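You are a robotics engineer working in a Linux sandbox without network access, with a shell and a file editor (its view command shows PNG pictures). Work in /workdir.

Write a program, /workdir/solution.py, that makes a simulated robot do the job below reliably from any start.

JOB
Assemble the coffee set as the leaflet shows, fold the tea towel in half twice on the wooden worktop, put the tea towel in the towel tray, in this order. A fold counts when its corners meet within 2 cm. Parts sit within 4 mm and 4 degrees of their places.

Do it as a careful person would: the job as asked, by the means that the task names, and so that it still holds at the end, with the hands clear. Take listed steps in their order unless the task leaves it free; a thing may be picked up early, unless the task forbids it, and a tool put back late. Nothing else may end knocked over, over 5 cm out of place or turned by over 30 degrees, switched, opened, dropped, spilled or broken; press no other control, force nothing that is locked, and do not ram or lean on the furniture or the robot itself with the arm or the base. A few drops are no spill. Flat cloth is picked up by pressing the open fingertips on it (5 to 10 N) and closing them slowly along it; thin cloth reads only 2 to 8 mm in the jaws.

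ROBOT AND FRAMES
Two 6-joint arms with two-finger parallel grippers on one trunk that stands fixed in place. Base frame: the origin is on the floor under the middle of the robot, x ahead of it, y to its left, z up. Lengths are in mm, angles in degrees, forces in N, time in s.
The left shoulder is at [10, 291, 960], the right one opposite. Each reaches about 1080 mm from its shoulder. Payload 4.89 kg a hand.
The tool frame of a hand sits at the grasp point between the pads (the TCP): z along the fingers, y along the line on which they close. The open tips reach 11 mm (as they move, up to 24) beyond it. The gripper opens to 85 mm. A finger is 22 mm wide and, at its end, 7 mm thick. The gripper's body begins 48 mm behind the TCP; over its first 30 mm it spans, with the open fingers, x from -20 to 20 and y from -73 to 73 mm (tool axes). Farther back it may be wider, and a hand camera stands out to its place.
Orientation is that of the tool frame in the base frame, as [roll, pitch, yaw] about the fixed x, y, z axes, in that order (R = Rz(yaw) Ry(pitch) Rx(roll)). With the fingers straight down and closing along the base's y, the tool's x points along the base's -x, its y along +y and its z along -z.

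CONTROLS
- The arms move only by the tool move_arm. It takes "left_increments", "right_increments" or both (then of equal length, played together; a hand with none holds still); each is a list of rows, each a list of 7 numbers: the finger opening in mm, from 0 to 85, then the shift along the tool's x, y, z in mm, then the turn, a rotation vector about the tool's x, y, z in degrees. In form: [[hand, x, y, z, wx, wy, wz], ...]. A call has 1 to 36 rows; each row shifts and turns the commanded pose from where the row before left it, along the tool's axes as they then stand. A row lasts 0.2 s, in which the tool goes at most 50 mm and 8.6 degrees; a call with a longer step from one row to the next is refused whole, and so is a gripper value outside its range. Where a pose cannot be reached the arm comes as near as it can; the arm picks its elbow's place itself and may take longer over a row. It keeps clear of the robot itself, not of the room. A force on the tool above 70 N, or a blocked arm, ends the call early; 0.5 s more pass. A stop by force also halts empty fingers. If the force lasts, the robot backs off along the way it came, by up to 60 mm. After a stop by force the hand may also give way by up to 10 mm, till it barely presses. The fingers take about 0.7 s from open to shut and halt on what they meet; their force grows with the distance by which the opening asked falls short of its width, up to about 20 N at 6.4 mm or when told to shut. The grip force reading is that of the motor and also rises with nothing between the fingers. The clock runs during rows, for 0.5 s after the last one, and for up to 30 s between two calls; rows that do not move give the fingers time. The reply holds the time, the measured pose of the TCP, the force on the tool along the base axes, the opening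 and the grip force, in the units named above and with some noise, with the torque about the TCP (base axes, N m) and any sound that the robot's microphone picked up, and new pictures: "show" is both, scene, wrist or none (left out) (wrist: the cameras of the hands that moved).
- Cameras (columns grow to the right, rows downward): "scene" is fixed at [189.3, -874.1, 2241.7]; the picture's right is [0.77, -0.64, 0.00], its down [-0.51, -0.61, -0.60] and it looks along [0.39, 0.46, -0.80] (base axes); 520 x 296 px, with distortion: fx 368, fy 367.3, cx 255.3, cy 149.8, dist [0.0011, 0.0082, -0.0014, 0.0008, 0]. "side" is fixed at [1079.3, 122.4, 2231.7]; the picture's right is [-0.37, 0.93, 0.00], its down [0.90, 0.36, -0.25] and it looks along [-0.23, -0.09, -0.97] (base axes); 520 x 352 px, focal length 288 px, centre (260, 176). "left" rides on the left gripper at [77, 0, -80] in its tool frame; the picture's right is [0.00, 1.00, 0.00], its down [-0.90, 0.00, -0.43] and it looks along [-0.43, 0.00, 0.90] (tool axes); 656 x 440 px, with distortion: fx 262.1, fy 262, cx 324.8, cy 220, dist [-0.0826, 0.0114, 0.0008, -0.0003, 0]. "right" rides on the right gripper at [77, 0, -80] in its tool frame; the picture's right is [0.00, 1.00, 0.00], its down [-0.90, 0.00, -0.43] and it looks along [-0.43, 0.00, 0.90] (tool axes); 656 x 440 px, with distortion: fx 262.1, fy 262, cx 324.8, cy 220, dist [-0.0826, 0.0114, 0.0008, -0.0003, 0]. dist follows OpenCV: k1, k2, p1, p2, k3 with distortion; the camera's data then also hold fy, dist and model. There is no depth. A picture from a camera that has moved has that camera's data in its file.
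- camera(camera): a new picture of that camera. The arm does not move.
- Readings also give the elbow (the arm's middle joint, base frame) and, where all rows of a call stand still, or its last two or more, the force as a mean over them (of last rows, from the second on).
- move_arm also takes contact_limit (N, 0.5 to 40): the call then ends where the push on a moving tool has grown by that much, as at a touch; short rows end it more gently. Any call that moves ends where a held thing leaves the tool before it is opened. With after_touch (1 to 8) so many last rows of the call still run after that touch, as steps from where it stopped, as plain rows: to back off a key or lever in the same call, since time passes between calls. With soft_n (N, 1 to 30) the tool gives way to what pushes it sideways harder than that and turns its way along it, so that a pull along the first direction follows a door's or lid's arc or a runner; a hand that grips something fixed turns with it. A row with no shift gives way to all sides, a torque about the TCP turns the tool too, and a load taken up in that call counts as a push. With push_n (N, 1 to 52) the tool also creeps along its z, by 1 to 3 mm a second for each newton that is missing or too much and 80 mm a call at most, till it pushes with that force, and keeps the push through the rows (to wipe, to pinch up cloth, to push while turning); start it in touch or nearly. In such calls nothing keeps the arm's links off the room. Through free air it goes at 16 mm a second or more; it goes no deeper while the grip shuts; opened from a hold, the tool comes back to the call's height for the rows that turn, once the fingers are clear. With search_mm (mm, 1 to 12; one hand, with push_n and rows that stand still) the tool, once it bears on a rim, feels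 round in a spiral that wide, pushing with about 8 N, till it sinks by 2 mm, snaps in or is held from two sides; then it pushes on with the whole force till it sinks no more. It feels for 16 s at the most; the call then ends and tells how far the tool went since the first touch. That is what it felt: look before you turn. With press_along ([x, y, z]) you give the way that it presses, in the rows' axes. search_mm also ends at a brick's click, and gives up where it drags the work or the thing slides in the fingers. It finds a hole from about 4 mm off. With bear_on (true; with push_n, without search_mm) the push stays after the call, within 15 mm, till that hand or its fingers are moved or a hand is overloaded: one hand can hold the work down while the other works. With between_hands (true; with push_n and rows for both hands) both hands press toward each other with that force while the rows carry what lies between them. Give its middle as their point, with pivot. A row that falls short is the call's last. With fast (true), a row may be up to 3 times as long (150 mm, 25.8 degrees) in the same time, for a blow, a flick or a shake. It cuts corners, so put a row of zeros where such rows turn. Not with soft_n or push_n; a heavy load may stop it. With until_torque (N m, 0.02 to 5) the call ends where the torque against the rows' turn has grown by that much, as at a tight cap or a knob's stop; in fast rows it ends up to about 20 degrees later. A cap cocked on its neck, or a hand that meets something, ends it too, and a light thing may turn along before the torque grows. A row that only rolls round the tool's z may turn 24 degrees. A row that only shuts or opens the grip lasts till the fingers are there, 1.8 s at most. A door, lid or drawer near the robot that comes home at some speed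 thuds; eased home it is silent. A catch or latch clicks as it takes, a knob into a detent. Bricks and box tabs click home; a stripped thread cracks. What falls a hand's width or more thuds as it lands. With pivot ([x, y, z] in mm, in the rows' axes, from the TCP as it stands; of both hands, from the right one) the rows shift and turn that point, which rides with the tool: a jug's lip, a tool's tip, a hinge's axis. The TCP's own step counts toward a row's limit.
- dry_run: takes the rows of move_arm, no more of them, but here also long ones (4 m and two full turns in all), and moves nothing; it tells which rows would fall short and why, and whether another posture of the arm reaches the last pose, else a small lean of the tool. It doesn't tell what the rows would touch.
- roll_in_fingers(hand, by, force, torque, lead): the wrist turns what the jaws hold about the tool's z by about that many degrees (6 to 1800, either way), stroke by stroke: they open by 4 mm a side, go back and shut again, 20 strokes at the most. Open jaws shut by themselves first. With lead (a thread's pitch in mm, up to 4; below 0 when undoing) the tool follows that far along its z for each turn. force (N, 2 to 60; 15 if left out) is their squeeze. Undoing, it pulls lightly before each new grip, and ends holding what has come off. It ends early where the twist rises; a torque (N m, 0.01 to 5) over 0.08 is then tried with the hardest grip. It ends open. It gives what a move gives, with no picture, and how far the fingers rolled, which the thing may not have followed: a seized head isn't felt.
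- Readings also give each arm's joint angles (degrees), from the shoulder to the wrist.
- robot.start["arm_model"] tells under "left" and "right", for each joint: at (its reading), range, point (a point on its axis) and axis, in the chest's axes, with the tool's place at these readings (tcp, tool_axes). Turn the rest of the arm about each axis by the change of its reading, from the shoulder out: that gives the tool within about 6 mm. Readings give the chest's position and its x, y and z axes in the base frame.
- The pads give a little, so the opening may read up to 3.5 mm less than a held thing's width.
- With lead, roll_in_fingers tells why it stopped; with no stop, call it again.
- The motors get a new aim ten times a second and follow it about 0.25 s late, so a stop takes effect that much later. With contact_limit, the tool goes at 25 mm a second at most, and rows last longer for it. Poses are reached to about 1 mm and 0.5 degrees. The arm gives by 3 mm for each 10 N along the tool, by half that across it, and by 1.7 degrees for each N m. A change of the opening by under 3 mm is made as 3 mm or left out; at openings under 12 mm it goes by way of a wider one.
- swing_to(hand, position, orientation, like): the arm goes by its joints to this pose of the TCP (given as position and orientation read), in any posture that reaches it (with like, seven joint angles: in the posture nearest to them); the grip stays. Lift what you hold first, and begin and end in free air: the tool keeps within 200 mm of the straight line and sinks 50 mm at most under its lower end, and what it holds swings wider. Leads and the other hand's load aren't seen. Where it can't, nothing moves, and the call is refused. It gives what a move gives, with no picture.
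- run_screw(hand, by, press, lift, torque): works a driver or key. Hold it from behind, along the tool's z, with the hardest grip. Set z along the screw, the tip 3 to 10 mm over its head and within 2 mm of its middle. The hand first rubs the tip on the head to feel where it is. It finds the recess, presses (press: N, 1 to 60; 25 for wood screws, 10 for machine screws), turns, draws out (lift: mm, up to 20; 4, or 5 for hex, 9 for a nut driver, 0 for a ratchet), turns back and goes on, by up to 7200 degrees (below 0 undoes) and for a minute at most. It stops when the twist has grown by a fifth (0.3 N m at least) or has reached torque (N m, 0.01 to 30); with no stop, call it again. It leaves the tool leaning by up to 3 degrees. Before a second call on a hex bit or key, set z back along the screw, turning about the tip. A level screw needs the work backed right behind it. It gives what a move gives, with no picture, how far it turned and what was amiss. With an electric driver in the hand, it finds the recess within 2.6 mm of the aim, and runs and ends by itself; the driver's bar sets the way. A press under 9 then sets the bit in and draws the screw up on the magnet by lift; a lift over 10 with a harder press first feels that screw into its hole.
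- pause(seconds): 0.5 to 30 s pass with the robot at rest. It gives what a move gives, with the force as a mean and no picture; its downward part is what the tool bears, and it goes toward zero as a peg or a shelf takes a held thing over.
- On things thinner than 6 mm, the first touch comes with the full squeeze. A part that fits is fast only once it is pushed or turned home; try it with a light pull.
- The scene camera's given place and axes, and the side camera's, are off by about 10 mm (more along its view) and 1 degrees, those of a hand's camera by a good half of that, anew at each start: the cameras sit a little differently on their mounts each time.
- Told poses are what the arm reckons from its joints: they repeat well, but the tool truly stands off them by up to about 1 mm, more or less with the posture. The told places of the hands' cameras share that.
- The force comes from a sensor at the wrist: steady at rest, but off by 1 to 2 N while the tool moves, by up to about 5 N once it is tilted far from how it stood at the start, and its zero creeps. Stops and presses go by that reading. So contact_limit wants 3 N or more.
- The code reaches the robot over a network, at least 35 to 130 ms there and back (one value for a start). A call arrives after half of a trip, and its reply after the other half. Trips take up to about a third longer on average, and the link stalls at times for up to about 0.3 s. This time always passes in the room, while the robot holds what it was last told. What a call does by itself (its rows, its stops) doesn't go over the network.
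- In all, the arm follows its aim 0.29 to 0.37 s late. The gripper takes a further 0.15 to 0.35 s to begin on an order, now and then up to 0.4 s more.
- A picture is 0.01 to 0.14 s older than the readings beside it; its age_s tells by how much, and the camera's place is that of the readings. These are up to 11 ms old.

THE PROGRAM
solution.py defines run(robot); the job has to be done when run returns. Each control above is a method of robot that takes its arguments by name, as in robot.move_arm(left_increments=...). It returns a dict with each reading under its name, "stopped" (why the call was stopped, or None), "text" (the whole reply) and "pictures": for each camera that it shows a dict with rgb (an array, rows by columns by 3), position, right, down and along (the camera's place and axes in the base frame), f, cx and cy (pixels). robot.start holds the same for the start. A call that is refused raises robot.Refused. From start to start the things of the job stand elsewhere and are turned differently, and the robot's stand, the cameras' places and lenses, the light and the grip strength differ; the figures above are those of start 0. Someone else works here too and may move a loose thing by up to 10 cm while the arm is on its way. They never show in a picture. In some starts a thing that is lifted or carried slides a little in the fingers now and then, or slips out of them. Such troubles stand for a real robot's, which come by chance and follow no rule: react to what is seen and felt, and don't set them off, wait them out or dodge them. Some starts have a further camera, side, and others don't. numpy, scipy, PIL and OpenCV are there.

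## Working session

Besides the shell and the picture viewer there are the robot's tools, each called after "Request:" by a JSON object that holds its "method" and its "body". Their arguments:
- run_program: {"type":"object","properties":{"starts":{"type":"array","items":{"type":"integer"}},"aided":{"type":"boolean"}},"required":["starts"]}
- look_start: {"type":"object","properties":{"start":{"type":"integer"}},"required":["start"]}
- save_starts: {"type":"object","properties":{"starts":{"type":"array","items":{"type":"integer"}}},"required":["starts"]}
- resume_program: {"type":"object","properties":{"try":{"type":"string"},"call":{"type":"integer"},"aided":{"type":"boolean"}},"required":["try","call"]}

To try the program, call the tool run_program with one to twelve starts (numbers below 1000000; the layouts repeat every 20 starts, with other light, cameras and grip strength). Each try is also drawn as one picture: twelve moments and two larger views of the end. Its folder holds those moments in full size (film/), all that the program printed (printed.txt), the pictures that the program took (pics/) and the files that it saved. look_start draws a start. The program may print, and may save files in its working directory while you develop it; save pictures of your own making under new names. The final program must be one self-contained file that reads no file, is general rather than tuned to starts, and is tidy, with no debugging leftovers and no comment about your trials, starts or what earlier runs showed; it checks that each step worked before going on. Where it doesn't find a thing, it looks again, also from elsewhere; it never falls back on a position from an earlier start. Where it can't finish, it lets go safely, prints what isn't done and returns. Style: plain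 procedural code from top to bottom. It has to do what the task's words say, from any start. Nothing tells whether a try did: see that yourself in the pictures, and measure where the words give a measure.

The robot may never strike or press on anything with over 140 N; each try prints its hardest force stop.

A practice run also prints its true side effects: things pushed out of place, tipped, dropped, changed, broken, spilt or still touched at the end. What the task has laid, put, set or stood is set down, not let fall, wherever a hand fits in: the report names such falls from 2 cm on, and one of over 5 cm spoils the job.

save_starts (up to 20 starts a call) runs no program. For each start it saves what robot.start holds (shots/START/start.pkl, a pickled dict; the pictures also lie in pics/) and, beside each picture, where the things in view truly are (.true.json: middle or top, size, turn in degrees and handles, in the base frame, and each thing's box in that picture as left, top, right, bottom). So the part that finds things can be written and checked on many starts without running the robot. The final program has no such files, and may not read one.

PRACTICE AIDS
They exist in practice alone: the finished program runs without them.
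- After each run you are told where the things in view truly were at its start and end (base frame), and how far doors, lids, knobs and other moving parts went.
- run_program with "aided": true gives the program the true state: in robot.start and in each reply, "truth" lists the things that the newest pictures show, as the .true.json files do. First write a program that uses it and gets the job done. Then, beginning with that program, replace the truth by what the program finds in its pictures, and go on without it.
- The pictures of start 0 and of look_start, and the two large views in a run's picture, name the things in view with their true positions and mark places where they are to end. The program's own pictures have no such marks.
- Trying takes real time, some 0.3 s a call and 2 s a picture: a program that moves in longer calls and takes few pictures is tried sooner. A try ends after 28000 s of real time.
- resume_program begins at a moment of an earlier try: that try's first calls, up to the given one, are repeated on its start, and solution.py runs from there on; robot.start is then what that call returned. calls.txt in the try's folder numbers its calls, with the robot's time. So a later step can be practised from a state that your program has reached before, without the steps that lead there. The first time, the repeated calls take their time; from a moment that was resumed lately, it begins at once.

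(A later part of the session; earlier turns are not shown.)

```bash
cd /workdir; cat mk.sh; cat cl.sh; wc -l src/*; cat src/a_head.py src/b_move.py
```

```text
#!/bin/sh
cd /workdir; cat src/[a-z]_*.py > main.py; cat main.py "$@" > solution.py; python3 -c "import ast;ast.parse(open('solution.py').read())"; wc -l main.py
#!/bin/sh
date; for d in runs/$1_*; do echo == $d; grep -v -E "find_|survey|calib|fold_.* -> True|over$|play take_hems.* True" $d/log.txt | sed 's/cpu [0-9.]* //' | tail -n +${2:-3} | cut -c1-${3:-200}; done
   79 src/a_head.py
  170 src/b_move.py
  190 src/c_see.py
  206 src/d_set.py
   63 src/dbg.py
   17 src/dbg2.py
  210 src/e_towel.py
   14 src/z_run.py
  949 total
"""Assembles the coffee set, folds the tea towel in half twice and lays it in the towel tray.

A pose is [x, y, z, lean_x, lean_y, spin]: the point between the shut fingertips (mm, base frame), how far the
fingers lean from straight down toward +x and +y, and their turn about the vertical (degrees).
"""
import itertools

import cv2
import numpy as np
from scipy import ndimage
from scipy.optimize import least_squares
from scipy.spatial.transform import Rotation

TABLE = 910.0                       # height of the worktop
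HANDS = ('left', 'right')
SIDE = {'left': 1, 'right': -1}
DOWN = np.diag([-1.0, 1.0, -1.0])   # tool axes with the fingers straight down
TIP = 24.0                          # the shut fingertips lie this far beyond the TCP
CAMERA = np.array([77.0, 0.0, -80.0 - TIP])
REACH = 805.0                       # the most that stretch() may be

# The parts in the leaflet's order. width and opening: of the grip; hold: height of the fingertips over the
# part's foot; seat: height of its foot over the worktop once in place; sure: score at which it counts as seen.
PARTS = {
    'tasting glass': dict(radius=29, height=70, width=57, opening=80, hold=38, seat=8.3, ring='big ring', sure=0.42),
    'filter saucer': dict(radius=40, height=18, width=79.5, opening=85, hold=4, seat=72, ring='big ring', sure=0.58),
    'filter chamber': dict(radius=26, height=52, width=51.5, opening=74, hold=26, seat=79.7, ring='big ring', sure=0.55),
    'filter press': dict(radius=22, height=41, width=12, opening=36, hold=31, seat=82.3, ring='big ring', sure=0.62),
    'filter lid': dict(radius=28, height=27, width=16, opening=38, hold=16, seat=125.4, ring='big ring', sure=0.68),
    'milk pot': dict(radius=19, height=44, width=37, opening=58, hold=14, seat=8, ring='small ring', sure=0.62),
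}
RINGS = ('big ring', 'small ring')
RING_SPACING = 79.0

TOWEL = (301.0, 403.0)              # the open towel, front to back and side to side
TRAY = (250.0, 300.0)               # the tray's rim, side to side and front to back
THINNEST = 0.7                      # the jaws read more than this with cloth in them
OVERHANG = 35
FOLD_SHORT = 43
CREASE_IN = 6
SIDE_OVER = 15
FOLD_LEAN = 35
FOLD_BIAS = -2
SPINE_DEPTH = 30
HEM_OPEN = 60
SKEW = 0
UP = [(0, 30), (0, 130)]
DOWN_WAY = [(-130, 130), (-40, 130), (50, 80), (97, 22)]

# A picture is read in three tones: brightness, blue against red, and green against both.
LIGHT, BLUE, GREEN = 0, 1, 2
FAINT = (0.05, 0.025, 0.012)        # slope per mm of each tone below which an edge counts for little

# The level circles that each thing shows: tone, +1 where the tone falls outward, radius, height over its foot.
CIRCLES = {
    'tasting glass': [(BLUE, 1, 29.5, 70), (BLUE, -1, 25.5, 70), (BLUE, 1, 24.5, 10), (GREEN, 1, 29.5, 68)],
    'filter saucer': [(BLUE, 1, 40.5, 18), (LIGHT, 1, 26, 9), (LIGHT, -1, 29, 9)],
    'filter chamber': [(BLUE, 1, 26.5, 52), (LIGHT, -1, 23, 52)],
    'filter press': [(BLUE, 1, 22.5, 5), (BLUE, 1, 6, 41)],
    'filter lid': [(BLUE, 1, 28, 8), (LIGHT, -1, 8.5, 22)],
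    'milk pot': [(BLUE, 1, 19.5, 44), (LIGHT, -1, 15, 42)],
    'big ring': [(GREEN, 1, 36.5, 11), (GREEN, -1, 27, 10)],
    'small ring': [(GREEN, 1, 26, 10), (GREEN, -1, 17, 10)],
}
PRESS_KNOB = [(LIGHT, 1, 6, 41)]    # all that shows of the press inside the chamber

# Viewpoints over the worktop: the camera's x, y and z, then the hand's tilt and spin.
SURVEY = {
    'left': [(640, 480, 1270, 0, 0), (760, 560, 1230, 0, -75), (620, 300, 1220, 12, 0), (760, 300, 1230, 0, 75),
             (680, 330, 1270, 0, -30)],
    'right': [(640, -400, 1270, 0, 0), (740, -490, 1230, 0, 75), (620, -280, 1220, 12, 0), (740, -170, 1230, 0, -75),
              (640, -100, 1270, 0, 0)],
}
PARKED = {'left': (450, 450, 1150, 0, 0, 0), 'right': (450, -450, 1150, 0, 0, 0)}

now = {}      # the robot, its newest readings and the openings last asked for
known = {}    # what has been seen: camera corrections, the worktop's bounds and the foot of each thing


# ---------------------------------------------------------------- poses and moves

def vec(*values):
    return np.array(values, float)


def norm(a):
    return np.linalg.norm(a, axis=-1)


def heading(angle):
    return vec(np.cos(np.radians(angle)), np.sin(np.radians(angle)), 0)


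def posed(point, tilt=0, spin=0):
    """The pose whose fingers lean by tilt away from the side that the camera is on."""
    return np.r_[point, tilt * heading(spin)[:2], spin]


def shifted(p, x=0, y=0, z=0):
    return p + vec(x, y, z, 0, 0, 0)


def axes(poses):
    """The tool axes (as columns) of one pose or of many."""
    lean = Rotation.from_rotvec(poses[..., [4, 3, 5]] * (1, -1, 0), degrees=True)
    spin = Rotation.from_rotvec(poses[..., 3:] * (0, 0, 1), degrees=True)
    return (lean * spin).as_matrix() @ DOWN


def pose(hand):
    R = Rotation.from_euler('xyz', now[hand + '_orientation'], degrees=True).as_matrix()
    level = max(norm(R[:2, 2]), 1e-9)
    lean = R[:2, 2] / level * np.degrees(np.arctan2(level, -R[2, 2]))
    rest = DOWN @ axes(vec(0, 0, 0, *lean, 0)).T @ R @ DOWN
    return np.r_[now[hand + '_position'] + TIP * R[:, 2], lean, np.degrees(np.arctan2(rest[1, 0], rest[0, 0]))]


def width(hand):
    return now[hand + '_grip_width']


def stretch(hand, poses):
    """The distance that the upper arm and the forearm have to span for these poses."""
    z = axes(poses)[..., 2]
    wrist = poses[..., :3] - (242 + TIP) * z - (60, 420 * SIDE[hand], 960)
    turn = np.arctan2(wrist[..., 1], wrist[..., 0]) + SIDE[hand] * np.arcsin(134 / norm(wrist[..., :2]))
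    out = np.stack([np.cos(turn), np.sin(turn), 0 * turn], -1)
    link = np.cross(z, np.cross((0, 0, 1), out))
    joint = wrist - 100 * link / norm(link)[..., None]
    return np.hypot((joint * out).sum(-1), joint[..., 2])


def play(paths, grips=None, **options):
    """Plays one pose and opening a row for each hand; tells whether all rows ran and the hands got there."""
    count = len(next(iter(paths.values())))
    openings = {h: np.broadcast_to(now[h + '_asked'] if grips is None else grips, count) for h in paths}
    for first in range(0, count, 36):
        rows = {}
        for hand, path in paths.items():
            chain = np.vstack([pose(hand), path[first:first + 36]])
            R = axes(chain)
            tcp = chain[:, :3] - TIP * R[:, :, 2]
            shifts = np.einsum('ni,nij->nj', np.diff(tcp, axis=0), R[:-1])
            turns = Rotation.from_matrix(R[:-1].transpose(0, 2, 1) @ R[1:]).as_rotvec(degrees=True)
            rows[hand + '_increments'] = np.c_[openings[hand][first:first + 36], shifts, turns].tolist()
            now[hand + '_asked'] = rows[hand + '_increments'][-1][0]
        last = first + 36 >= count
        now.update(now['robot'].move_arm(**rows, **(options if last else {**options, 'show': 'none'})))
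        if now['stopped']:
            return False
    return 'push_n' in options or all(norm(pose(h)[:3] - paths[h][-1][:3]) < 6 for h in paths)


def move(ways, grip=None, step=40, rest=0, **options):
    """Moves the hands in step through their poses, at most step mm a row, then rests for so many rows."""
    chains = {hand: np.vstack([pose(hand), way]) for hand, way in ways.items()}
    legs = [np.abs(np.diff(chain, axis=0)) for chain in chains.values()]
    rows = np.max([np.maximum(norm(d[:, :3]) / step, (norm(d[:, 3:5]) + d[:, 5]) / 7.5) for d in legs], axis=0)
    clock = np.r_[0, np.cumsum(rows + 1e-6)]
    ticks = np.r_[np.linspace(0, clock[-1], int(np.ceil(clock[-1])) + 1)[1:], [clock[-1]] * rest]
    paths = {hand: np.stack([np.interp(ticks, clock, c) for c in chain.T], 1) for hand, chain in chains.items()}
    return play(paths, grip, **options)


def stay(hands, grips, **options):
    return play({hand: np.tile(pose(hand), (len(grips), 1)) for hand in hands}, grips, **options)


def require(worked, failure):
    if not worked:
        raise RuntimeError(failure)


# ---------------------------------------------------------------- keeping clear of things

def finger_end(opening):
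    """Where the fingers end along the tool's z, from the shut fingertips."""
    return np.interp(opening, (20, 36, 58, 72, 85), (0, -1.5, -5, -8.5, -13))


def hull(opening):
    """Points on the gripper and its camera, in tool axes from the shut fingertips."""
    end, half = finger_end(opening), opening / 2
    boxes = [((-11, 11), (half, half + 8), (end - 20, end)), ((-13, 13), (half, half + 18), (end - 40, end - 20)),
             ((-18, 18), (half, min(73, half + 33)), (-72, end - 40)),
             ((-20, 20), (0, min(73, half + 38)), (-102, -72)), ((40, 102), (0, 35), (-144, -90))]
    points = [np.array(list(itertools.product(*[np.linspace(*span, 4) for span in box]))) for box in boxes]
    points += [[44 * heading(a) + (0, 0, z) for a in range(0, 181, 22)] for z in (-102, -134, -174)]
    points = np.vstack(points)
    return np.vstack([points, points * (1, -1, 1)])


def obstacles(but=None):
    """The board and the parts as upright cylinders: x, y, radius and the height of the top."""
    big, small = (known[ring] for ring in RINGS)
    things = [(*(big + (small - big) * k)[:2], 50, TABLE + 13) for k in (-0.1, 0.45, 0.95)]
    for name, part in PARTS.items():
        if name != but and name in known:
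            things.append((*known[name][:2], part['radius'], known[name][2] + part['height']))
    return things


def spread(poses, points):
    return poses[:, None, :3] + points @ axes(poses).transpose(0, 2, 1)


def clearance(poses, points, things):
    """For each pose, how near the points come to the things or to the leaflet, which leans back."""
    P = spread(poses, points)
    gap = 0.8 * (known['leaflet'] + 0.6 * (P[..., 2] - TABLE) - P[..., 0])
    for x, y, radius, top in things:
        gap = np.minimum(gap, np.hypot(np.maximum(norm(P[..., :2] - (x, y)) - radius, 0), np.maximum(P[..., 2] - top, 0)))
    return gap.min(1)


def lowest(poses, points, things, beside, above):
    """For each pose, the least height at which the points pass everything by these margins."""
    P = spread(poses, points)
    floor = np.maximum(TABLE + above, TABLE + (P[..., 0] + beside - known['leaflet']) / 0.6)
    for x, y, radius, top in things:
        floor = np.where(norm(P[..., :2] - (x, y)) < radius + beside, np.maximum(floor, top + above), floor)
    return poses[:, 2] + (floor - P[..., 2]).max(1)


def travel(goal, points, things, margin=22, **options):
    """Takes the right hand to the goal, or as low over it as is clear, by the shortest clear way within reach."""
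    start = pose('right')
    vias = [goal] + [end + np.r_[radius * heading(a), 0, 0, 0] for end in (start, goal) for radius in (90, 180)
                     for a in range(0, 360, 45)]
    best = None
    for via in vias:
        way = np.vstack([np.linspace(a, b, 2 + int(max(norm((b - a)[:2]) / 12, abs(b - a)[5] / 6)))
                         for a, b in ((start, via), (via, goal))])
        gone = np.r_[0, np.cumsum(norm(np.diff(way[:, :2], axis=0)) + np.abs(np.diff(way[:, 5])))]
        beside = np.minimum(margin, 3 + 0.2 * np.minimum(gone, gone[-1] - gone))
        floor = lowest(way, points, things, beside[:, None], margin)
        z = (floor - 2 * np.maximum(np.abs(gone - gone[:, None]) - 12, 0)).max(1)
        z = np.maximum(z, np.interp(gone, gone[[0, -1]], (start[2], goal[2])))
        way[:, 2] = np.minimum(np.maximum.accumulate(z), np.maximum.accumulate(z[::-1])[::-1])
        way = np.vstack([way, shifted(goal, z=max(floor[-1] - goal[2], 0))])
        beyond = max(stretch('right', way).max() - max(REACH + 5, stretch('right', start)), 0)
        cost = gone[-1] + 3 * way[:, 2].max() + 1000 * beyond
        if best is None or cost < best[0]:
            best = (cost, way)
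        if via is goal and beyond == 0:
            break
    return move({'right': best[1]}, **options)
```

```bash
cd /workdir; cat src/c_see.py
```

```text
# ---------------------------------------------------------------- pictures

def view(hand):
    """The newest picture of a hand's camera, with its tones and the pixels that the fingers leave free."""
    picture = now['pictures'][hand]
    log = np.log(picture['rgb'].astype(np.float32) + 6)
    tones = [log.mean(2), log[..., 2] - log[..., 0], log[..., 1] - 0.55 * log[..., 0] - 0.45 * log[..., 2]]
    t = 8 + 1.1 * width(hand)
    finger = np.array([(0, 408), (t + 10, 408), (t + 12, 355), (t + 8, 330), (t - 12, 280), (t - 12, 256), (t + 36, 256),
                       (t + 80, 325), (t + 150, 335), (t + 235, 425), (t + 235, 445), (0, 445)])
    free = np.ones(log.shape[:2], np.uint8)
    for side in (1, -1):
        cv2.fillPoly(free, [np.int32(finger * (side, 1) + (picture['cx'], picture['cy'] - 220))], 0)
    return dict(picture, hand=hand, tones=tones, free=free, position=vec(*picture['position']),
                axes=np.array([picture['right'], picture['down'], picture['along']], float))


def eye(v, correction=None):
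    """The place and the axes (as rows) of a view's camera, corrected for how it sits on its mount."""
    c = known[v['hand']] if correction is None else correction
    return v['position'] + c[:3] @ v['axes'], Rotation.from_rotvec(c[3:], degrees=True).as_matrix() @ v['axes']


def project(v, points):
    place, R = eye(v)
    q = (points - place) @ R.T
    depth = np.maximum(q[..., 2], 1)
    x, y = q[..., 0] / depth, q[..., 1] / depth
    k1, k2, p1, p2, k3 = v.get('dist', np.zeros(5))
    r = np.minimum(x * x + y * y, 4)
    s = 1 + r * (k1 + r * (k2 + r * k3))
    column = v['f'] * (x * s + 2 * p1 * x * y + p2 * (r + 2 * x * x)) + v['cx']
    row = v.get('fy', v['f']) * (y * s + p1 * (r + 2 * y * y) + 2 * p2 * x * y) + v['cy']
    return np.stack([column, row], -1).astype(np.float32)


def plane(low, high, cell, z):
    """A grid of points at height z; its rows go along x and its columns along y."""
    x, y = np.meshgrid(*[np.arange(low[k], high[k] + 1e-6, cell) for k in (0, 1)], indexing='ij')
    return np.stack([x, y, np.full_like(x, z)], -1)


def sample(image, pixels):
    return cv2.remap(image, pixels, None, cv2.INTER_LINEAR)


def blur(image, sigma):
    return cv2.GaussianBlur(image, (0, 0), sigma)


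def matches(a, b, half, span):
    """Where patches of one flattened picture lie in another: row, column, shift and how firm the shift is."""
    for r, c in np.argwhere((a[1] & b[1])[::20, ::20]) * 20:
        n = half + span
        s = cv2.matchTemplate(b[0][r - n:r + n + 1, c - n:c + n + 1], a[0][r - half:r + half + 1, c - half:c + half + 1],
                              cv2.TM_CCOEFF_NORMED)
        i, j = np.unravel_index(s.argmax(), s.shape)
        if s[i, j] < 0.6 or not (0 < i < 2 * span and 0 < j < 2 * span):
            continue
        k = s[i - 1:i + 2, j - 1:j + 2].astype(float)
        mixed = (k[0, 2] + k[2, 0] - k[0, 0] - k[2, 2]) / 4
        bend = np.array([[2 * k[1, 1] - k[0, 1] - k[2, 1], mixed], [mixed, 2 * k[1, 1] - k[1, 0] - k[1, 2]]])
        if np.linalg.eigvalsh(bend)[0] > 0.004:
            shift = vec(i, j) - span + np.linalg.solve(bend, vec(k[2, 1] - k[0, 1], k[1, 2] - k[1, 0]) / 2)
            yield r, c, shift, np.linalg.cholesky(bend / 0.2)


def calibrate(views):
    """Finds how both hand cameras sit on their mounts, from the wood grain that their views have in common."""
    cell, half = 1.5, 14
    P = plane((560, -680), (1150, 700), cell, TABLE)
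    for span in (12, 3):
        flat = []
        for v in views:
            pixels = project(v, P)
            light = sample(v['tones'][LIGHT], pixels)
            seen = sample(v['free'], pixels) * (norm(P - v['position']) < 560)
            flat.append((np.clip(blur(light, 0.8) - blur(light, 4), -0.08, 0.08),
                         cv2.erode(seen, np.ones((2 * (half + span) + 1,) * 2, np.uint8), borderValue=0)))
        pairs = []
        for i, j in itertools.combinations(range(len(views)), 2):
            found = [(P[r, c], P[r, c] + vec(*shift * cell, 0), firm) for r, c, shift, firm in matches(flat[i], flat[j], half, span)]
            if found:
                here, there, firm = map(np.array, zip(*found))
                rays = [(v, (points - eye(v)[0]) @ eye(v)[1].T) for v, points in ((views[i], here), (views[j], there))]
                pairs.append((*rays, firm))

        def landing(x, v, rays):
            place, R = eye(v, x[:6] if v['hand'] == 'left' else x[6:])
            d = rays @ R
            return place[:2] + d[:, :2] * (TABLE - place[2]) / d[:, 2:]

        def misses(x):
            apart = [np.einsum('ni,nij->nj', landing(x, *a) - landing(x, *b), firm).ravel() for a, b, firm in pairs]
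            return np.concatenate(apart + [x * np.tile((0.1, 0.1, 0.1, 0.8, 0.8, 0.8), 2)])

        x = np.r_[known['left'], known['right']]
        for scale in (3, 1, 0.4):
            x = least_squares(misses, x, loss='cauchy', f_scale=scale).x
        known['left'], known['right'] = x[:6], x[6:]
    agree = np.abs(misses(x)) < 0.6
    return agree.sum() > 400 and agree.mean() > 0.5


def circle_map(views, circles, low, high, cell, z, least=0.6):
    """How well a thing with these circles fits the views (up to 1) with its foot at each point of a grid."""
    n = int(43 / cell) + 2
    dx, dy = np.mgrid[-n:n + 1, -n:n + 1] * cell
    distance = np.hypot(dx, dy) + 1e-6
    total = weight = 0
    for tone, sign, radius, height in circles:
        P = plane(low[:2] - n * cell, high[:2] + n * cell, cell, z + height)
        ring = np.exp(-2 * ((distance - radius) / cell) ** 2)
        ring /= ring.sum()
        along_x = along_y = seen = 0
        for v in views:
            pixels = project(v, P)
            trust = cv2.erode(sample(v['free'], pixels), None) * np.clip((560 - norm(P - v['position'])) / 200, 0, 1)
            gx, gy = np.gradient(sample(v['tones'][tone], pixels), cell)
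            k = trust / np.sqrt(gx * gx + gy * gy + FAINT[tone] ** 2)
            along_x, along_y, seen = along_x + gx * k, along_y + gy * k, seen + trust
        total = total - sign * (cv2.filter2D(along_x, -1, ring * dx / distance) + cv2.filter2D(along_y, -1, ring * dy / distance))
        weight = weight + cv2.filter2D(seen, -1, ring)
    return (total / np.maximum(weight, least * len(circles)))[n:-n, n:-n]


def spot(views, circles, near, span, least=0.6):
    """The score and the foot of the best fit within span (mm, one value or one for x and y) of a foot."""
    for cell in (1.5, 0.5) if np.max(span) > 12 else (0.5,):
        fit = blur(circle_map(views, circles, near[:2] - span, near[:2] + span, cell, near[2], least), 0.5 / cell)
        near = np.r_[near[:2] - span + cell * vec(*np.unravel_index(fit.argmax(), fit.shape)), near[2]]
        span = 3
    return fit.max(), near


def mosaic(views, P, tone, share=0.5):
    """A tone at the points P: of the views that see a point, the one that this share of them lies below."""
    layers = []
    for v in views:
        pixels = project(v, P)
        layers.append(np.where(sample(v['free'], pixels) > 0, sample(v['tones'][tone], pixels) - wood(v)[tone], np.nan))
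    layers = np.sort(layers, axis=0)
    rank = np.maximum(np.isfinite(layers).sum(0) - 1, 0) * share
    return np.take_along_axis(layers, rank.astype(int)[None], 0)[0]


def wood(v):
    """The tones of bare wood in a view: the reddest large part of what it shows of the worktop."""
    if 'wood' not in v:
        pixels = project(v, plane((620, -600), (1100, 700), 6, TABLE))
        tones = np.stack([sample(tone, pixels)[sample(v['free'], pixels) > 0] for tone in v['tones']], 1)
        low, high = np.percentile(tones[:, BLUE], (10, 25))
        v['wood'] = np.median(tones[(tones[:, BLUE] >= low) & (tones[:, BLUE] <= high)], axis=0)
    return v['wood']


def find_front_edge(views):
    P = plane((480, -450), (760, 450), 1, TABLE)
    blue = np.nan_to_num(mosaic(views, P, BLUE), nan=0.5)
    step = np.median(blue[:-4] - blue[4:], axis=1)
    require(step.max() > 0.1, 'the front edge of the worktop was not found')
    return P[ndimage.gaussian_filter1d(step, 1).argmax() + 2, 0, 0]


def find_leaflet(views):
    """The x of the leaflet's foot: the nearest long pale band behind the parts."""
    feet = np.array([known[name] for name in CIRCLES if name in known])
    P = plane((feet[:, 0].max(), feet[:, 1].min()), (known['edge'] + 600, feet[:, 1].max()), 2, TABLE)
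    pale = ndimage.binary_opening(np.nan_to_num(mosaic(views, P, BLUE)) > 0.25, np.ones((2, 70)))
    rows = np.flatnonzero(pale.any(1))
    return P[rows[0] if len(rows) else -1, 0, 0] - 5


def viewpoint(x, y, z, tilt, spin):
    p = posed((x, y, z), tilt, spin)
    return shifted(p, *-axes(p) @ CAMERA)


def survey(hands, aside=0):
    """Pictures from every viewpoint of these hands, moved aside by so many mm."""
    views = []
    for k in range(len(SURVEY['right'])):
        goals = {hand: shifted(viewpoint(*SURVEY[hand][k]), -aside, aside) for hand in hands}
        if k == 0 and 'leaflet' in known:
            travel(goals['right'], hull(85), obstacles())
        move(goals, grip=85, rest=2, show='wrist')
        views += [view(hand) for hand in hands if hand in now['pictures']]
    return views
```

```bash
cd /workdir; cat src/d_set.py
```

```text
# ---------------------------------------------------------------- the coffee set

def seat_of(name):
    return known[PARTS[name]['ring']] + (0, 0, PARTS[name]['seat'])


def find_board(views):
    middle, span = vec(known['edge'] + 220, -290, TABLE), vec(220, 390)
    (big_score, big), (small_score, small) = (spot(views, CIRCLES[ring], middle, span) for ring in RINGS)
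    found = big_score > 0.35 and small_score > 0.35 and abs(norm(big - small) - RING_SPACING) < 4
    if found:
        known.update(zip(RINGS, (big, small)))
    return found


def find_part(views, name):
    """Looks for an upright part on the worktop and on the board."""
    middle, span = vec(known['edge'] + 220, -290, TABLE), vec(220, 390)
    fits = [spot(views, CIRCLES[name], middle, span)]
    if RINGS[0] in known:
        fits.append(spot(views, CIRCLES[name], (known[RINGS[0]] + known[RINGS[1]]) / 2 + (0, 0, 8), 80))
    score, foot = max(fits, key=lambda fit: fit[0])
    found = score > 0.7 * PARTS[name]['sure']
    if found:
        known[name] = foot
    return found


def first_look():
    """Calibrates the cameras and finds the worktop's bounds, the board and the parts."""
    views = []
    for aside in (0, 40, -40):
        views = views[-10:] + survey(HANDS, aside)
        if calibrate(views):
            known['edge'] = find_front_edge(views)
            if all([find_part(views, name) for name in PARTS] + [find_board(views)]):
                known['leaflet'] = find_leaflet(views)
                known['tray'] = find_tray(views)
                known['towel'] = outline(*cloth(views, (known['edge'] + 5, -400), (known['leaflet'] - 10, known['tray'][0][1]), TABLE + 2))
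                move({'left': vec(*PARKED['left'])})
                return
    raise RuntimeError('the board and the six parts were not all found')


def look_again(loose):
    """Surveys the board and the loose parts anew; the first of these has to be found."""
    for aside in (0, 40):
        views = survey(['right'], aside)
        find_board(views)
        if [find_part(views, name) for name in loose][0]:
            return
    raise RuntimeError(f'the {loose[0]} was not found')


def follow(v, loose):
    """Updates the loose parts that a view shows, also where they have been moved; returns their names."""
    shown = []
    for name in loose:
        for span in (8, 115):
            score, foot = spot([v], CIRCLES[name], known[name], span)
            if score > PARTS[name]['sure']:
                known[name] = foot
                shown.append(name)
                break
    return shown


def grip_pose(name, foot, tilt, spin):
    """The pose in which the fingers hold a part that stands at this foot."""
    part = PARTS[name]
    p = posed(foot, tilt, spin)
    lean = np.sin(np.radians(abs(tilt)))
    over = part['hold'] + (11 * lean if name in ('filter saucer', 'filter lid') else 0)
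    return shifted(p, *(vec(0, 0, over) - axes(p)[:, 2] * finger_end(part['width'])))


def plan_grip(name):
    """The tilt, and the spins for picking and for seating, that keep the hand clear and within reach."""
    part = PARTS[name]
    tilts, spins = np.arange(-16, 25, 2), np.arange(-170, 171, 10)
    under = [thing for thing in obstacles(name) if norm(vec(*thing[:2]) - seat_of(name)[:2]) < 10]
    beside = [thing for thing in obstacles(name) if thing not in under]
    rise = part['height'] - part['hold'] + 30
    merits = []
    for foot, opening, things in ((known[name], part['opening'], obstacles(name)), (seat_of(name), part['width'] + 12, beside)):
        poses = np.array([grip_pose(name, foot, tilt, spin) for tilt in tilts for spin in spins])
        beyond = np.maximum(stretch('right', shifted(poses, z=max(rise, 70))), stretch('right', poses)) - REACH
        wrist = np.degrees(np.arctan2(foot[1] + 420, foot[0] - 60)) - 10 - poses[:, 5]
        beyond = np.maximum(beyond, np.abs(wrist) - 166)
        merit = np.minimum(clearance(poses, hull(opening), things), 16) - np.abs(poses[:, 5]) / 40 - 2 * np.maximum(beyond, 0)
        merits.append(merit.reshape(len(tilts), -1))
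    k = (merits[0].max(1) + merits[1].max(1) - 0.4 * np.abs(tilts)).argmax()
    return tilts[k], spins[merits[0][k].argmax()], spins[merits[1][k].argmax()]


def hover_over(p, height):
    """A pose about so high over p that is clear of everything and within reach."""
    p = shifted(p, z=height)
    for _ in range(60):
        p[2] = max(p[2], lowest(p[None], hull(85), obstacles(), 24, 24)[0])
        if stretch('right', p) < REACH:
            break
        p[:2] += 4 * (vec(60, -420) - p[:2]) / norm(vec(60, -420) - p[:2])
    return p


def pick(name, loose):
    """Looks at a part from above and grips it; returns the tilt and the spin for seating it, or None."""
    part = PARTS[name]
    for _ in range(3):
        planned = {other: known[other] for other in loose}
        tilt, spin, seat_spin = plan_grip(name)
        hover = hover_over(grip_pose(name, known[name], tilt, spin), part['height'] - part['hold'] + 50)
        travel(hover, hull(85), obstacles(), grip=85, rest=2, show='wrist')
        if name not in follow(view('right'), loose):
            return None
        if all(norm(known[other] - planned[other]) < 8 for other in loose):
            break
    p = grip_pose(name, known[name], tilt, spin)
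    above = shifted(p, z=part['height'] - part['hold'] + 8)
    if not travel(above, hull(part['opening']), obstacles(name), margin=8, grip=part['opening'], step=25, rest=1):
        return None
    if move({'right': p}, step=10, contact_limit=5):
        stay(['right'], [max(part['width'] - 8, 0)])
        if holding(name):
            return tilt, seat_spin
    let_go(part['opening'], above[2] - pose('right')[2])
    return None


def holding(name):
    return -3.5 < width('right') - PARTS[name]['width'] < 2


def let_go(opening, rise):
    stay(['right'], [min(opening, 85)])
    move({'right': shifted(pose('right'), z=rise)}, step=12)


def board_in_place(name, load):
    """Whether the ring or the saucer that shows past the held part is still where it was."""
    v = view('right')
    outline = project(v, spread(pose('right')[None], load)[0])
    cv2.fillConvexPoly(v['free'], cv2.convexHull(np.int32(outline)), 0)
    mark = 'filter saucer' if name in ('filter chamber', 'filter press', 'filter lid') else PARTS[name]['ring']
    score, foot = spot([v], CIRCLES[mark][:1], known[mark], 8, least=0.2)
    return score > 0.45 and norm(foot - known[mark]) < 4.5


def set_down(name, foot, tilt, spin, held, load):
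    """Carries the held part over a foot; returns the pose that sets it there, or None if it has slipped out."""
    p = posed(foot, tilt, spin)
    p = shifted(p, *-axes(p) @ held)
    arrived = travel(p, np.vstack([hull(PARTS[name]['width']), load]), obstacles(name), margin=12, step=22, rest=2, show='wrist')
    require(arrived or not holding(name), f'the {name} could not be carried to its place')
    return p if holding(name) else None


def put(name, tilt, spin):
    """Seats the held part, or puts it back if the board has been moved; tells whether it is seen in its place."""
    part = PARTS[name]
    start, source = pose('right'), known[name]
    R = axes(start)
    held = (source - start[:3]) @ R * (1, 0, 1)
    load = held + np.array([part['radius'] * heading(a) + (0, 0, z) for a in range(0, 360, 30) for z in (0, part['height'])]) @ R
    target = seat_of(name)
    p = set_down(name, target, tilt, spin, held, load)
    if p is not None and not board_in_place(name, load):
        target = source
        p = set_down(name, target, tilt, start[5], held, load)
    if p is None:
        now.update(now['robot'].pause(seconds=1.5))
        return False
    move({'right': shifted(p, z=-6)}, step=4, contact_limit=4)
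    known[name] = target
    clear = part['height'] - part['hold'] + 6
    if name == 'filter press':
        let_go(part['width'] + 4, clear)
        move({'right': shifted(pose('right'), z=20)}, grip=4, step=12)
    else:
        let_go(part['width'] + 12, clear)
    travel(hover_over(pose('right'), 30), hull(85), obstacles(), step=25)
    stay(['right'], [85, 85], show='wrist')
    return target is not source and is_seated([view('right')], name)


def is_seated(views, name):
    score, foot = spot(views, PRESS_KNOB if name == 'filter press' else CIRCLES[name], seat_of(name), 12)
    if score > 0.4:
        known[name] = foot
    return score > 0.4 and norm(foot - seat_of(name)) < 3.2


def assemble():
    for k, name in enumerate(PARTS):
        loose = list(PARTS)[k:]
        for attempt in range(6):
            if attempt:
                look_again(loose)
            grip = pick(name, loose)
            if grip is not None and put(name, *grip):
                break
        else:
            raise RuntimeError(f'the {name} could not be seated')
```

```bash
cd /workdir; cat src/e_towel.py src/z_run.py; cat src/dbg.py src/dbg2.py; cat tmp/var.py
```

```text
# ---------------------------------------------------------------- the tea towel

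def cloth(views, low, high, z):
    """The grid of the area and where on it the towel lies: its largest patch that is pale or striped red."""
    P = plane(low, high, 1, z)
    light, blue, green = (np.nan_to_num(mosaic(views, P, tone, 0)) for tone in (LIGHT, BLUE, GREEN))
    pale = (blue > 0.19) & (green < 0.12) & ((light > -0.15) | (P[..., 0] > known['edge'] + 4))
    mask = ndimage.binary_closing(np.pad(pale | (green < -0.09), 9, 'edge'), np.ones((9, 1)))
    patches, count = ndimage.label(ndimage.binary_opening(mask, np.ones((5, 5)))[9:-9, 9:-9])
    require(count > 0, 'the tea towel was not found')
    return P, patches == np.bincount(patches[patches > 0]).argmax()


def outline(P, mask):
    """The corners of a patch, each from the two sides that meet in it: near right, far right, far left, near left."""
    points, corners = P[mask], []
    for way in ((-1, -1, 0), (1, -1, 0), (1, 1, 0), (-1, 1, 0)):
        tip = points[(points @ way).argmax()]
        dx, dy, _ = ((tip - points) * way).T
        depths = [((across < 19.5) & (np.abs(along - 17.5) < 10)).sum() / 20 for across, along in ((dx, dy), (dy, dx))]
        corners.append(tip + way * (vec(*depths, 0) - 19.5))
    return np.array(corners)


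def sides(corners):
    """The lengths of an outline's right, far, left and near side."""
    return norm(np.roll(corners, -1, 0) - corners)


def see_towel(x, y, z):
    """Holds both cameras over the towel's near hem, which lies about x and y, and returns the corners of its outline."""
    goals = {hand: viewpoint(min(x, 680), y + 160 * SIDE[hand], TABLE + 310, 0, 0) for hand in HANDS}
    move({hand: [np.r_[pose(hand)[:2], max(pose(hand)[2], TABLE + 100), pose(hand)[3:]], goals[hand]] for hand in HANDS},
         grip=85, rest=2, show='wrist')
    views = [view(hand) for hand in HANDS]
    return outline(*cloth(views, (known['edge'] - 45, y - 330), (known['leaflet'] - 10, y + 330), TABLE + z))


def find_tray(views):
    """The middle of the green tray's rim and its turn, or None."""
    P = plane((known['edge'] - 40, 0), (known['edge'] + 600, 900), 2, TABLE + 30)
    green = ndimage.binary_opening(np.nan_to_num(mosaic(views, P, GREEN, 0.25)) > 0.16, np.ones((9, 9)))
    patches, count = ndimage.label(green)
    if not count:
        return None
    middle, size, turn = cv2.minAreaRect(np.float32(P[patches == np.bincount(patches[green]).argmax()][:, :2]))
    if norm(np.sort(size) - TRAY) > 30:
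        return None
    return vec(*middle, TABLE), (turn + 45) % 90 - 45


def press(hands, opening, force):
    for _ in range(4):
        stay(hands, [opening] * 4, push_n=force)
        if all(now[hand + '_force'][2] > force - 3 for hand in hands):
            break


def pinch(hands, opening, anchor=(0, 0, 0)):
    """Presses the open fingertips on the cloth and closes them along it; the finger toward anchor stays put."""
    press(hands, opening, 8)
    grips = np.r_[np.linspace(opening, 0, 7)[1:], 0, 0, 0, 0]
    paths = {}
    for hand in hands:
        p = pose(hand)
        paths[hand] = np.array([shifted(p, *vec(*anchor) * (opening - grip) / 2 + axes(p)[:, 0] * 0.15 * (-1) ** k)
                                for k, grip in enumerate(grips)])
    play(paths, grips, push_n=8)
    return all(width(hand) > THINNEST for hand in hands)


def raise_hands(hands, height, **options):
    move({hand: shifted(pose(hand), z=height) for hand in hands}, step=20, **options)


def leaning(hand, point, spin, toward):
    """The pose of the fingertips at a point, leaning toward that side (+1 is left) as far as reach and room need."""
    for lean in range(0, 36, 2):
        p = vec(*point, 0, toward * lean, spin) + vec(0, 0, 11 * np.sin(np.radians(lean)), 0, 0, 0)
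        if stretch(hand, shifted(p, z=30)) < REACH - 5 and clearance(p[None], hull(36), obstacles())[0] > 12:
            break
    return p


def slide_to_edge(corners):
    """Slides the open towel by its near corners till that hem hangs over the front edge, clear of the board."""
    right = min(max(-110, known['big ring'][1] + 130, known['small ring'][1] + 80), corners[0, 1])
    near = {'right': corners[0], 'left': corners[3]}
    spots = {hand: posed(near[hand] + (30, -30 * SIDE[hand], 2), 0, 90 * SIDE[hand]) for hand in HANDS}
    move({hand: [shifted(spots[hand], z=170), spots[hand]] for hand in HANDS}, grip=0, step=30)
    press(HANDS, 0, 6)
    move({hand: shifted(pose(hand), known['edge'] - OVERHANG - near[hand][0], right - corners[0, 1]) for hand in HANDS},
         step=12, push_n=6)
    raise_hands(HANDS, 70)
    return see_towel(known['edge'], right + TOWEL[1] / 2, 2)


def fold_forward(corners):
    """Brings the far hem to the near one with both hands."""
    far = {'right': corners[1], 'left': corners[2]}
    along = (corners[2] - corners[1]) / norm(corners[2] - corners[1])
    across = np.cross((0, 0, 1), along) * (TOWEL[0] - FOLD_SHORT)
    grips = {hand: leaning(hand, (far[hand] + (-2.5, -16 * SIDE[hand], 0)) * (1, 1, 0) + (0, 0, TABLE + 1), 90 * SIDE[hand], -SIDE[hand])
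             for hand in HANDS}
    move({hand: [shifted(grips[hand], -40, 0, 50), shifted(grips[hand], z=3)] for hand in HANDS}, grip=36, step=25)
    if not pinch(HANDS, 36):
        return False
    s = np.linspace(0.04, 0.98, 22)[:, None]
    arc = np.c_[(across + FOLD_BIAS * along) * (1 - np.cos(np.pi * s)) / 2 + (7 + 105 * np.sin(np.pi * s)) * (0, 0, 1),
                FOLD_LEAN * s * (1, 0, 0)]
    if not play({hand: grips[hand] + arc - np.maximum(2 * s - 1, 0) * grips[hand] * (0, 0, 0, 1, 1, 0) for hand in HANDS}):
        return False
    stay(HANDS, [20])
    move({hand: [shifted(pose(hand), -25, 0, 15), shifted(pose(hand), -60, 0, 100)] for hand in HANDS}, step=12)
    return True


def take_hems(hand, hem):
    """Closes the level fingers on the hems that overhang at this pose."""
    move({hand: shifted(hem, *-45 * axes(hem)[:, 2])}, grip=HEM_OPEN)
    move({hand: hem}, step=10, contact_limit=6)
    stay([hand], [46, 34, 22, 12, 0, 0, 0], show='wrist')
    view(hand)
    return width(hand) > THINNEST


def fold_sideways(corners, skew):
    """Brings the left end to the right one: the right hand takes both hems where they overhang, the left the crease."""
    left, right = corners[3, 1], corners[0, 1]
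    hem = vec(known['edge'] - 2, left - 14, TABLE + 3, 72, 0, 90)
    while stretch('right', hem) > REACH and hem[4] < 30:
        hem[3:] = np.r_[72 * heading(hem[4] * 0.8 + 2)[:2], 90 + hem[4] * 0.8 + 2]
    crease = vec(corners[2, 0] - CREASE_IN, corners[2, 1] - 13, TABLE + 1, 0, 0, -90)
    move({'left': [shifted(pose('left'), y=60), shifted(crease, z=106)],
          'right': [vec(known['edge'] - 70, left - 300, TABLE + 150, 30, 0, -20), shifted(hem, -70, -150, 90)]}, grip=46)
    if not take_hems('right', hem):
        return False
    move({'left': [shifted(crease, z=26), shifted(crease, z=4)]}, grip=30, step=15)
    if not pinch(['left'], 30, anchor=(-1, 0, 0)):
        return False
    start = {hand: pose(hand) for hand in HANDS}
    start['left'][2] = TABLE + 1
    shift = {hand: vec(skew, right + left - 2 * start[hand][1] - SIDE_OVER, 0) for hand in HANDS}
    end = {'right': np.r_[(start['right'][:3] + shift['right'])[:2], TABLE + 22, hem[3], -hem[4], -hem[5]],
           'left': leaning('left', np.r_[(start['left'][:3] + shift['left'])[:2], TABLE + 14], 90, -1)}
    s = np.linspace(0.02, 1, 34)[:, None]
    way = (1 - np.cos(np.pi * s)) / 4 + s / 2
    lift = np.interp(way, (0, 0.03, 0.25, 0.5, 0.75, 0.9, 1), (0, 14, 85, 125, 75, 24, 0)) * vec(0, 0, 1, 0, 0, 0)
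    if not play({hand: start[hand] + (end[hand] - start[hand]) * np.c_[way, way, way, s, s, s] + lift for hand in HANDS}):
        return False
    stay(['left'], [26])
    raise_hands(['left'], 110)
    stay(['right'], [18])
    move({'right': shifted(pose('right'), -50)}, step=8)
    move({'right': [vec(known['edge'] - 125, -250, TABLE + 120, 30, 0, 0), vec(*PARKED['right'])]})
    return True


def see_stack(middle, spin=0):
    """Looks at the folded towel from above with the left hand and returns the corners of its outline."""
    move({'left': viewpoint(middle[0] - 20, middle[1], TABLE + 290, 0, spin)}, grip=85, rest=2, show='wrist')
    return outline(*cloth([view('left')], middle - 170, middle + 170, TABLE + 8))


def push_stack(corners, x):
    """Slides the folded towel under the open fingertips till its near side lies at this x."""
    middle = corners.mean(0)
    p = posed((*middle[:2], TABLE + 8))
    move({'left': [shifted(p, z=70), p]}, grip=70, step=25)
    press(['left'], 70, 5)
    shift = x - corners[[0, 3], 0].mean()
    move({'left': shifted(pose('left'), shift)}, step=6, push_n=5)
    raise_hands(['left'], 80)
    return see_stack(middle + (shift, 0, 0))


def lay_in_tray(corners):
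    """Pinches the folded towel at its spine, lifts it and lays it down from the near side of the tray."""
    middle, turn = known['tray']
    spine = (corners[2] + corners[3]) / 2
    p = vec(spine[0], spine[1] - SPINE_DEPTH / 2 + 7, TABLE + 1, 0, 0, 0)
    move({'left': [shifted(p, z=76), shifted(p, z=6)]}, grip=SPINE_DEPTH + 14, step=25)
    if not pinch(['left'], SPINE_DEPTH + 14, anchor=(0, -1, 0)):
        return None
    start = pose('left')
    lane = np.clip((start[:3] - middle) @ heading(turn), -35, 35)
    up = [posed((start[0], start[1] + y, TABLE + z)) for y, z in UP]
    down = [posed(middle + lane * heading(turn) + y * heading(turn + 90) + (0, 0, z), 0, turn) for y, z in DOWN_WAY]
    if not move({'left': up + down}, step=14):
        return None
    stay(['left'], [24])
    raise_hands(['left'], 120)
    return see_stack(middle + lane * heading(turn))


def towel():
    corners = see_towel(*known['towel'][[0, 3], :2].mean(0), 2)
    require(abs(sides(corners)[3] - TOWEL[1]) < 15, 'size 0')
    corners = slide_to_edge(corners)
    require(abs(sides(corners)[1] - TOWEL[1]) < 15, 'size 1')
    skew = corners[1, 0] - corners[2, 0]
    require(fold_forward(corners), 'no grip')
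    corners = see_towel(known['edge'], corners[:, 1].mean(), 7)
    require(abs(sides(corners)[1] - TOWEL[1]) < 25, 'size 2')
    require(fold_sideways(corners, skew + SKEW), 'no grip')
    corners = see_stack(vec(known['edge'] + 60, corners[0, 1] + 100, 0))
    corners = push_stack(corners, known['edge'] + 60)
    lay_in_tray(corners)


# ---------------------------------------------------------------- the job

def run(robot):
    now.clear()
    now.update(robot.start, robot=robot, left_asked=85, right_asked=85)
    known.clear()
    known.update(left=np.zeros(6), right=np.zeros(6))
    try:
        first_look()
        assemble()
        travel(vec(known['edge'], -300, TABLE + 200, 0, 0, 0), hull(85), obstacles())
        towel()
    except (RuntimeError, robot.Refused) as failure:
        print('Not done:', failure)


# ======== debugging wrapper (not part of the final program)
import builtins, os, pickle, re, time, traceback
np.set_printoptions(precision=1, suppress=True, linewidth=220)
TRUE = {}; SHOTS = []; TAG = ['']
def log(*a):
    with open('log.txt', 'a') as f: builtins.print('%6.1f' % now.get('t', 0), *a, file=f)
def start_no():
    m = re.search(r'start(\d+)', os.getcwd()); return int(m.group(1)) if m else -1
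def absorb():
    for t in now.get('truth') or []: TRUE[t['name']] = t
def short(x):
    if isinstance(x, dict): return 'D'
    if isinstance(x, (list, tuple)): return '[' + ','.join(short(k) for k in x[:6]) + ']'
    if isinstance(x, np.ndarray): return (str(x) if x.shape != (4, 3) else ' '.join('(%d,%d)' % tuple(k[:2]) for k in x)) if x.size <= 12 else 'A'
    if isinstance(x, (float, np.floating)): return '%.2f' % x
    return str(x)
def traced(name, args=2, after=None):
    f = globals()[name]
    def g(*a, **k):
        TAG.append(name + ' ' + ' '.join(x for x in a if isinstance(x, str))); t = time.process_time()
        try: r = f(*a, **k)
        finally: TAG.pop()
        log('#', name, *[short(x) for x in a[:args]], '->', short(r), 'cpu %.1f' % (time.process_time()-t), after(*a) if after else '')
        return r
    globals()[name] = g
_play = play
def play(paths, grips=None, **o):
    r = _play(paths, grips, **o); absorb()
    if not r or 'contact_limit' in o: log('  play', TAG[-1], r, now['stopped'], *[(h, str(pose(h)), 'to', str(paths[h][-1]), 'F', now[h+'_force'], 'w', width(h)) for h in paths])
    return r
_view = view
def view(hand):
    v = _view(hand)
    SHOTS.append(dict(tag=TAG[-1], hand=hand, pic=dict(now['pictures'][hand]), pose=pose(hand), truth=dict(TRUE), w=width(hand), t=now['t']))
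    return v
def err(name):
    if name not in TRUE or name not in known: return ''
    t = TRUE[name]; return 'err %s z%s tilt %s' % (known[name][:2]-t['centre'][:2], t['foot_top_z'], t['tilt'])
def inhand(name, *a):
    if name not in TRUE: return ''
    p = pose('right'); t = TRUE[name]
    return 'in hand %s held %s tilt %s w %s' % ((vec(*t['centre'])-(0, 0, PARTS[name]['height']/2)-p[:3])@axes(p), a[3], t['tilt'], width('right'))
def off(views, name):
    s = 'seen %s ' % (known[name]-seat_of(name))
    if name in TRUE:
        b = TRUE['serving board']; c = vec(*b['centre'])+heading(b['yaw'])*(45.5 if name == 'milk pot' else -33.5)
        s += 'true %s z%s tilt %s' % ((TRUE[name]['centre']-c)[:2], TRUE[name]['foot_top_z'], TRUE[name]['tilt'])
    return s
traced('calibrate', 0, lambda *a: (str(known['left']), str(known['right'])))
traced('find_front_edge', 0, lambda *a: TRUE.get('wooden worktop', {}).get('top'))
traced('find_leaflet', 0, lambda *a: TRUE.get('coffee set leaflet', {}).get('centre'))
traced('find_board', 0); traced('find_part', 2, lambda v, n: err(n)); traced('look_again', 1); traced('survey', 0)
traced('plan_grip'); traced('pick', 1, lambda n, l: (err(n), width('right'))); traced('set_down', 1, inhand)
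traced('board_in_place', 1); traced('is_seated', 2, off); traced('put', 1)
_run = run
def run(robot):
    try: _run(robot)
    except Exception: log('# crash', traceback.format_exc())
    log('# over')
    pickle.dump(dict(shots=SHOTS, known=known), open('shots.pkl', 'wb'))
def print(*a): log('# PRINT', *a)


def tow(*a):
    if 'tea towel' not in TRUE: return ''
    t = TRUE['tea towel']; c = np.array(t['own_corners']); E = TRUE['wooden worktop']['top'][0]-315 if 0 else known['edge']
    d = {f'{a}{b}': np.linalg.norm((c[a]-c[b])[:2]) for a, b in [(0,1),(3,2),(0,3),(1,2),(0,2),(1,3)]}
    f = lambda a, b: '(%+d,%+d,%d)' % (*(c[a]-c[b])[:2], c[a][2]-910)
    if d['01'] > 200 and d['03'] > 300: return 'TRUE ' + ' '.join('(%d,%d,%d)' % tuple(k-(0, 0, 910)) for k in c)
    if d['03'] > 300: rel = 'c1%s c3(%d,%d,%d) c2-c3%s' % (f(1,0), c[3][0]-E, c[3][1], c[3][2]-910, f(2,3))
    else: rel = ' '.join('c%d%s' % (k, f(k,0)) for k in (1, 2, 3))
    return 'TRUE c0(%d,%d,%d) ' % (c[0][0]-E, c[0][1], c[0][2]-910) + rel + ' top %d MAX %.0f' % (t['top_z']-910, max(d.values()) if d['03'] < 300 else max(d['01'], d['32']))
def peek(tag, hand='left'):
    now.update({k: v for k, v in now['robot'].camera(camera='scene').items() if k == 'truth'}); absorb(); log('# peek', tag, tow())
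for _n in ('see_towel', 'see_stack'): traced(_n, 0, tow)
traced('take_hems', 1, lambda h, *a: width(h))
traced('pinch', 2, lambda h, *a: [width(k) for k in h])
for _n in ('fold_forward', 'fold_sideways', 'find_tray'): traced(_n, 0)

def assemble(): pass
V = start_no()//20 % 4
if V in (1, 2):
    UP = [(-15, 30), (-60, 90), (-120, 160), (-140, 228)]; DOWN_WAY = [(-90, 228), (-85, 190), (-55, 150), (22, 75), (94, 22)]
if V in (2, 3): SPINE_DEPTH = 20; DOWN_WAY[-1] = (102, 22)
if start_no() % 20 == 2: OVERHANG = 32
```

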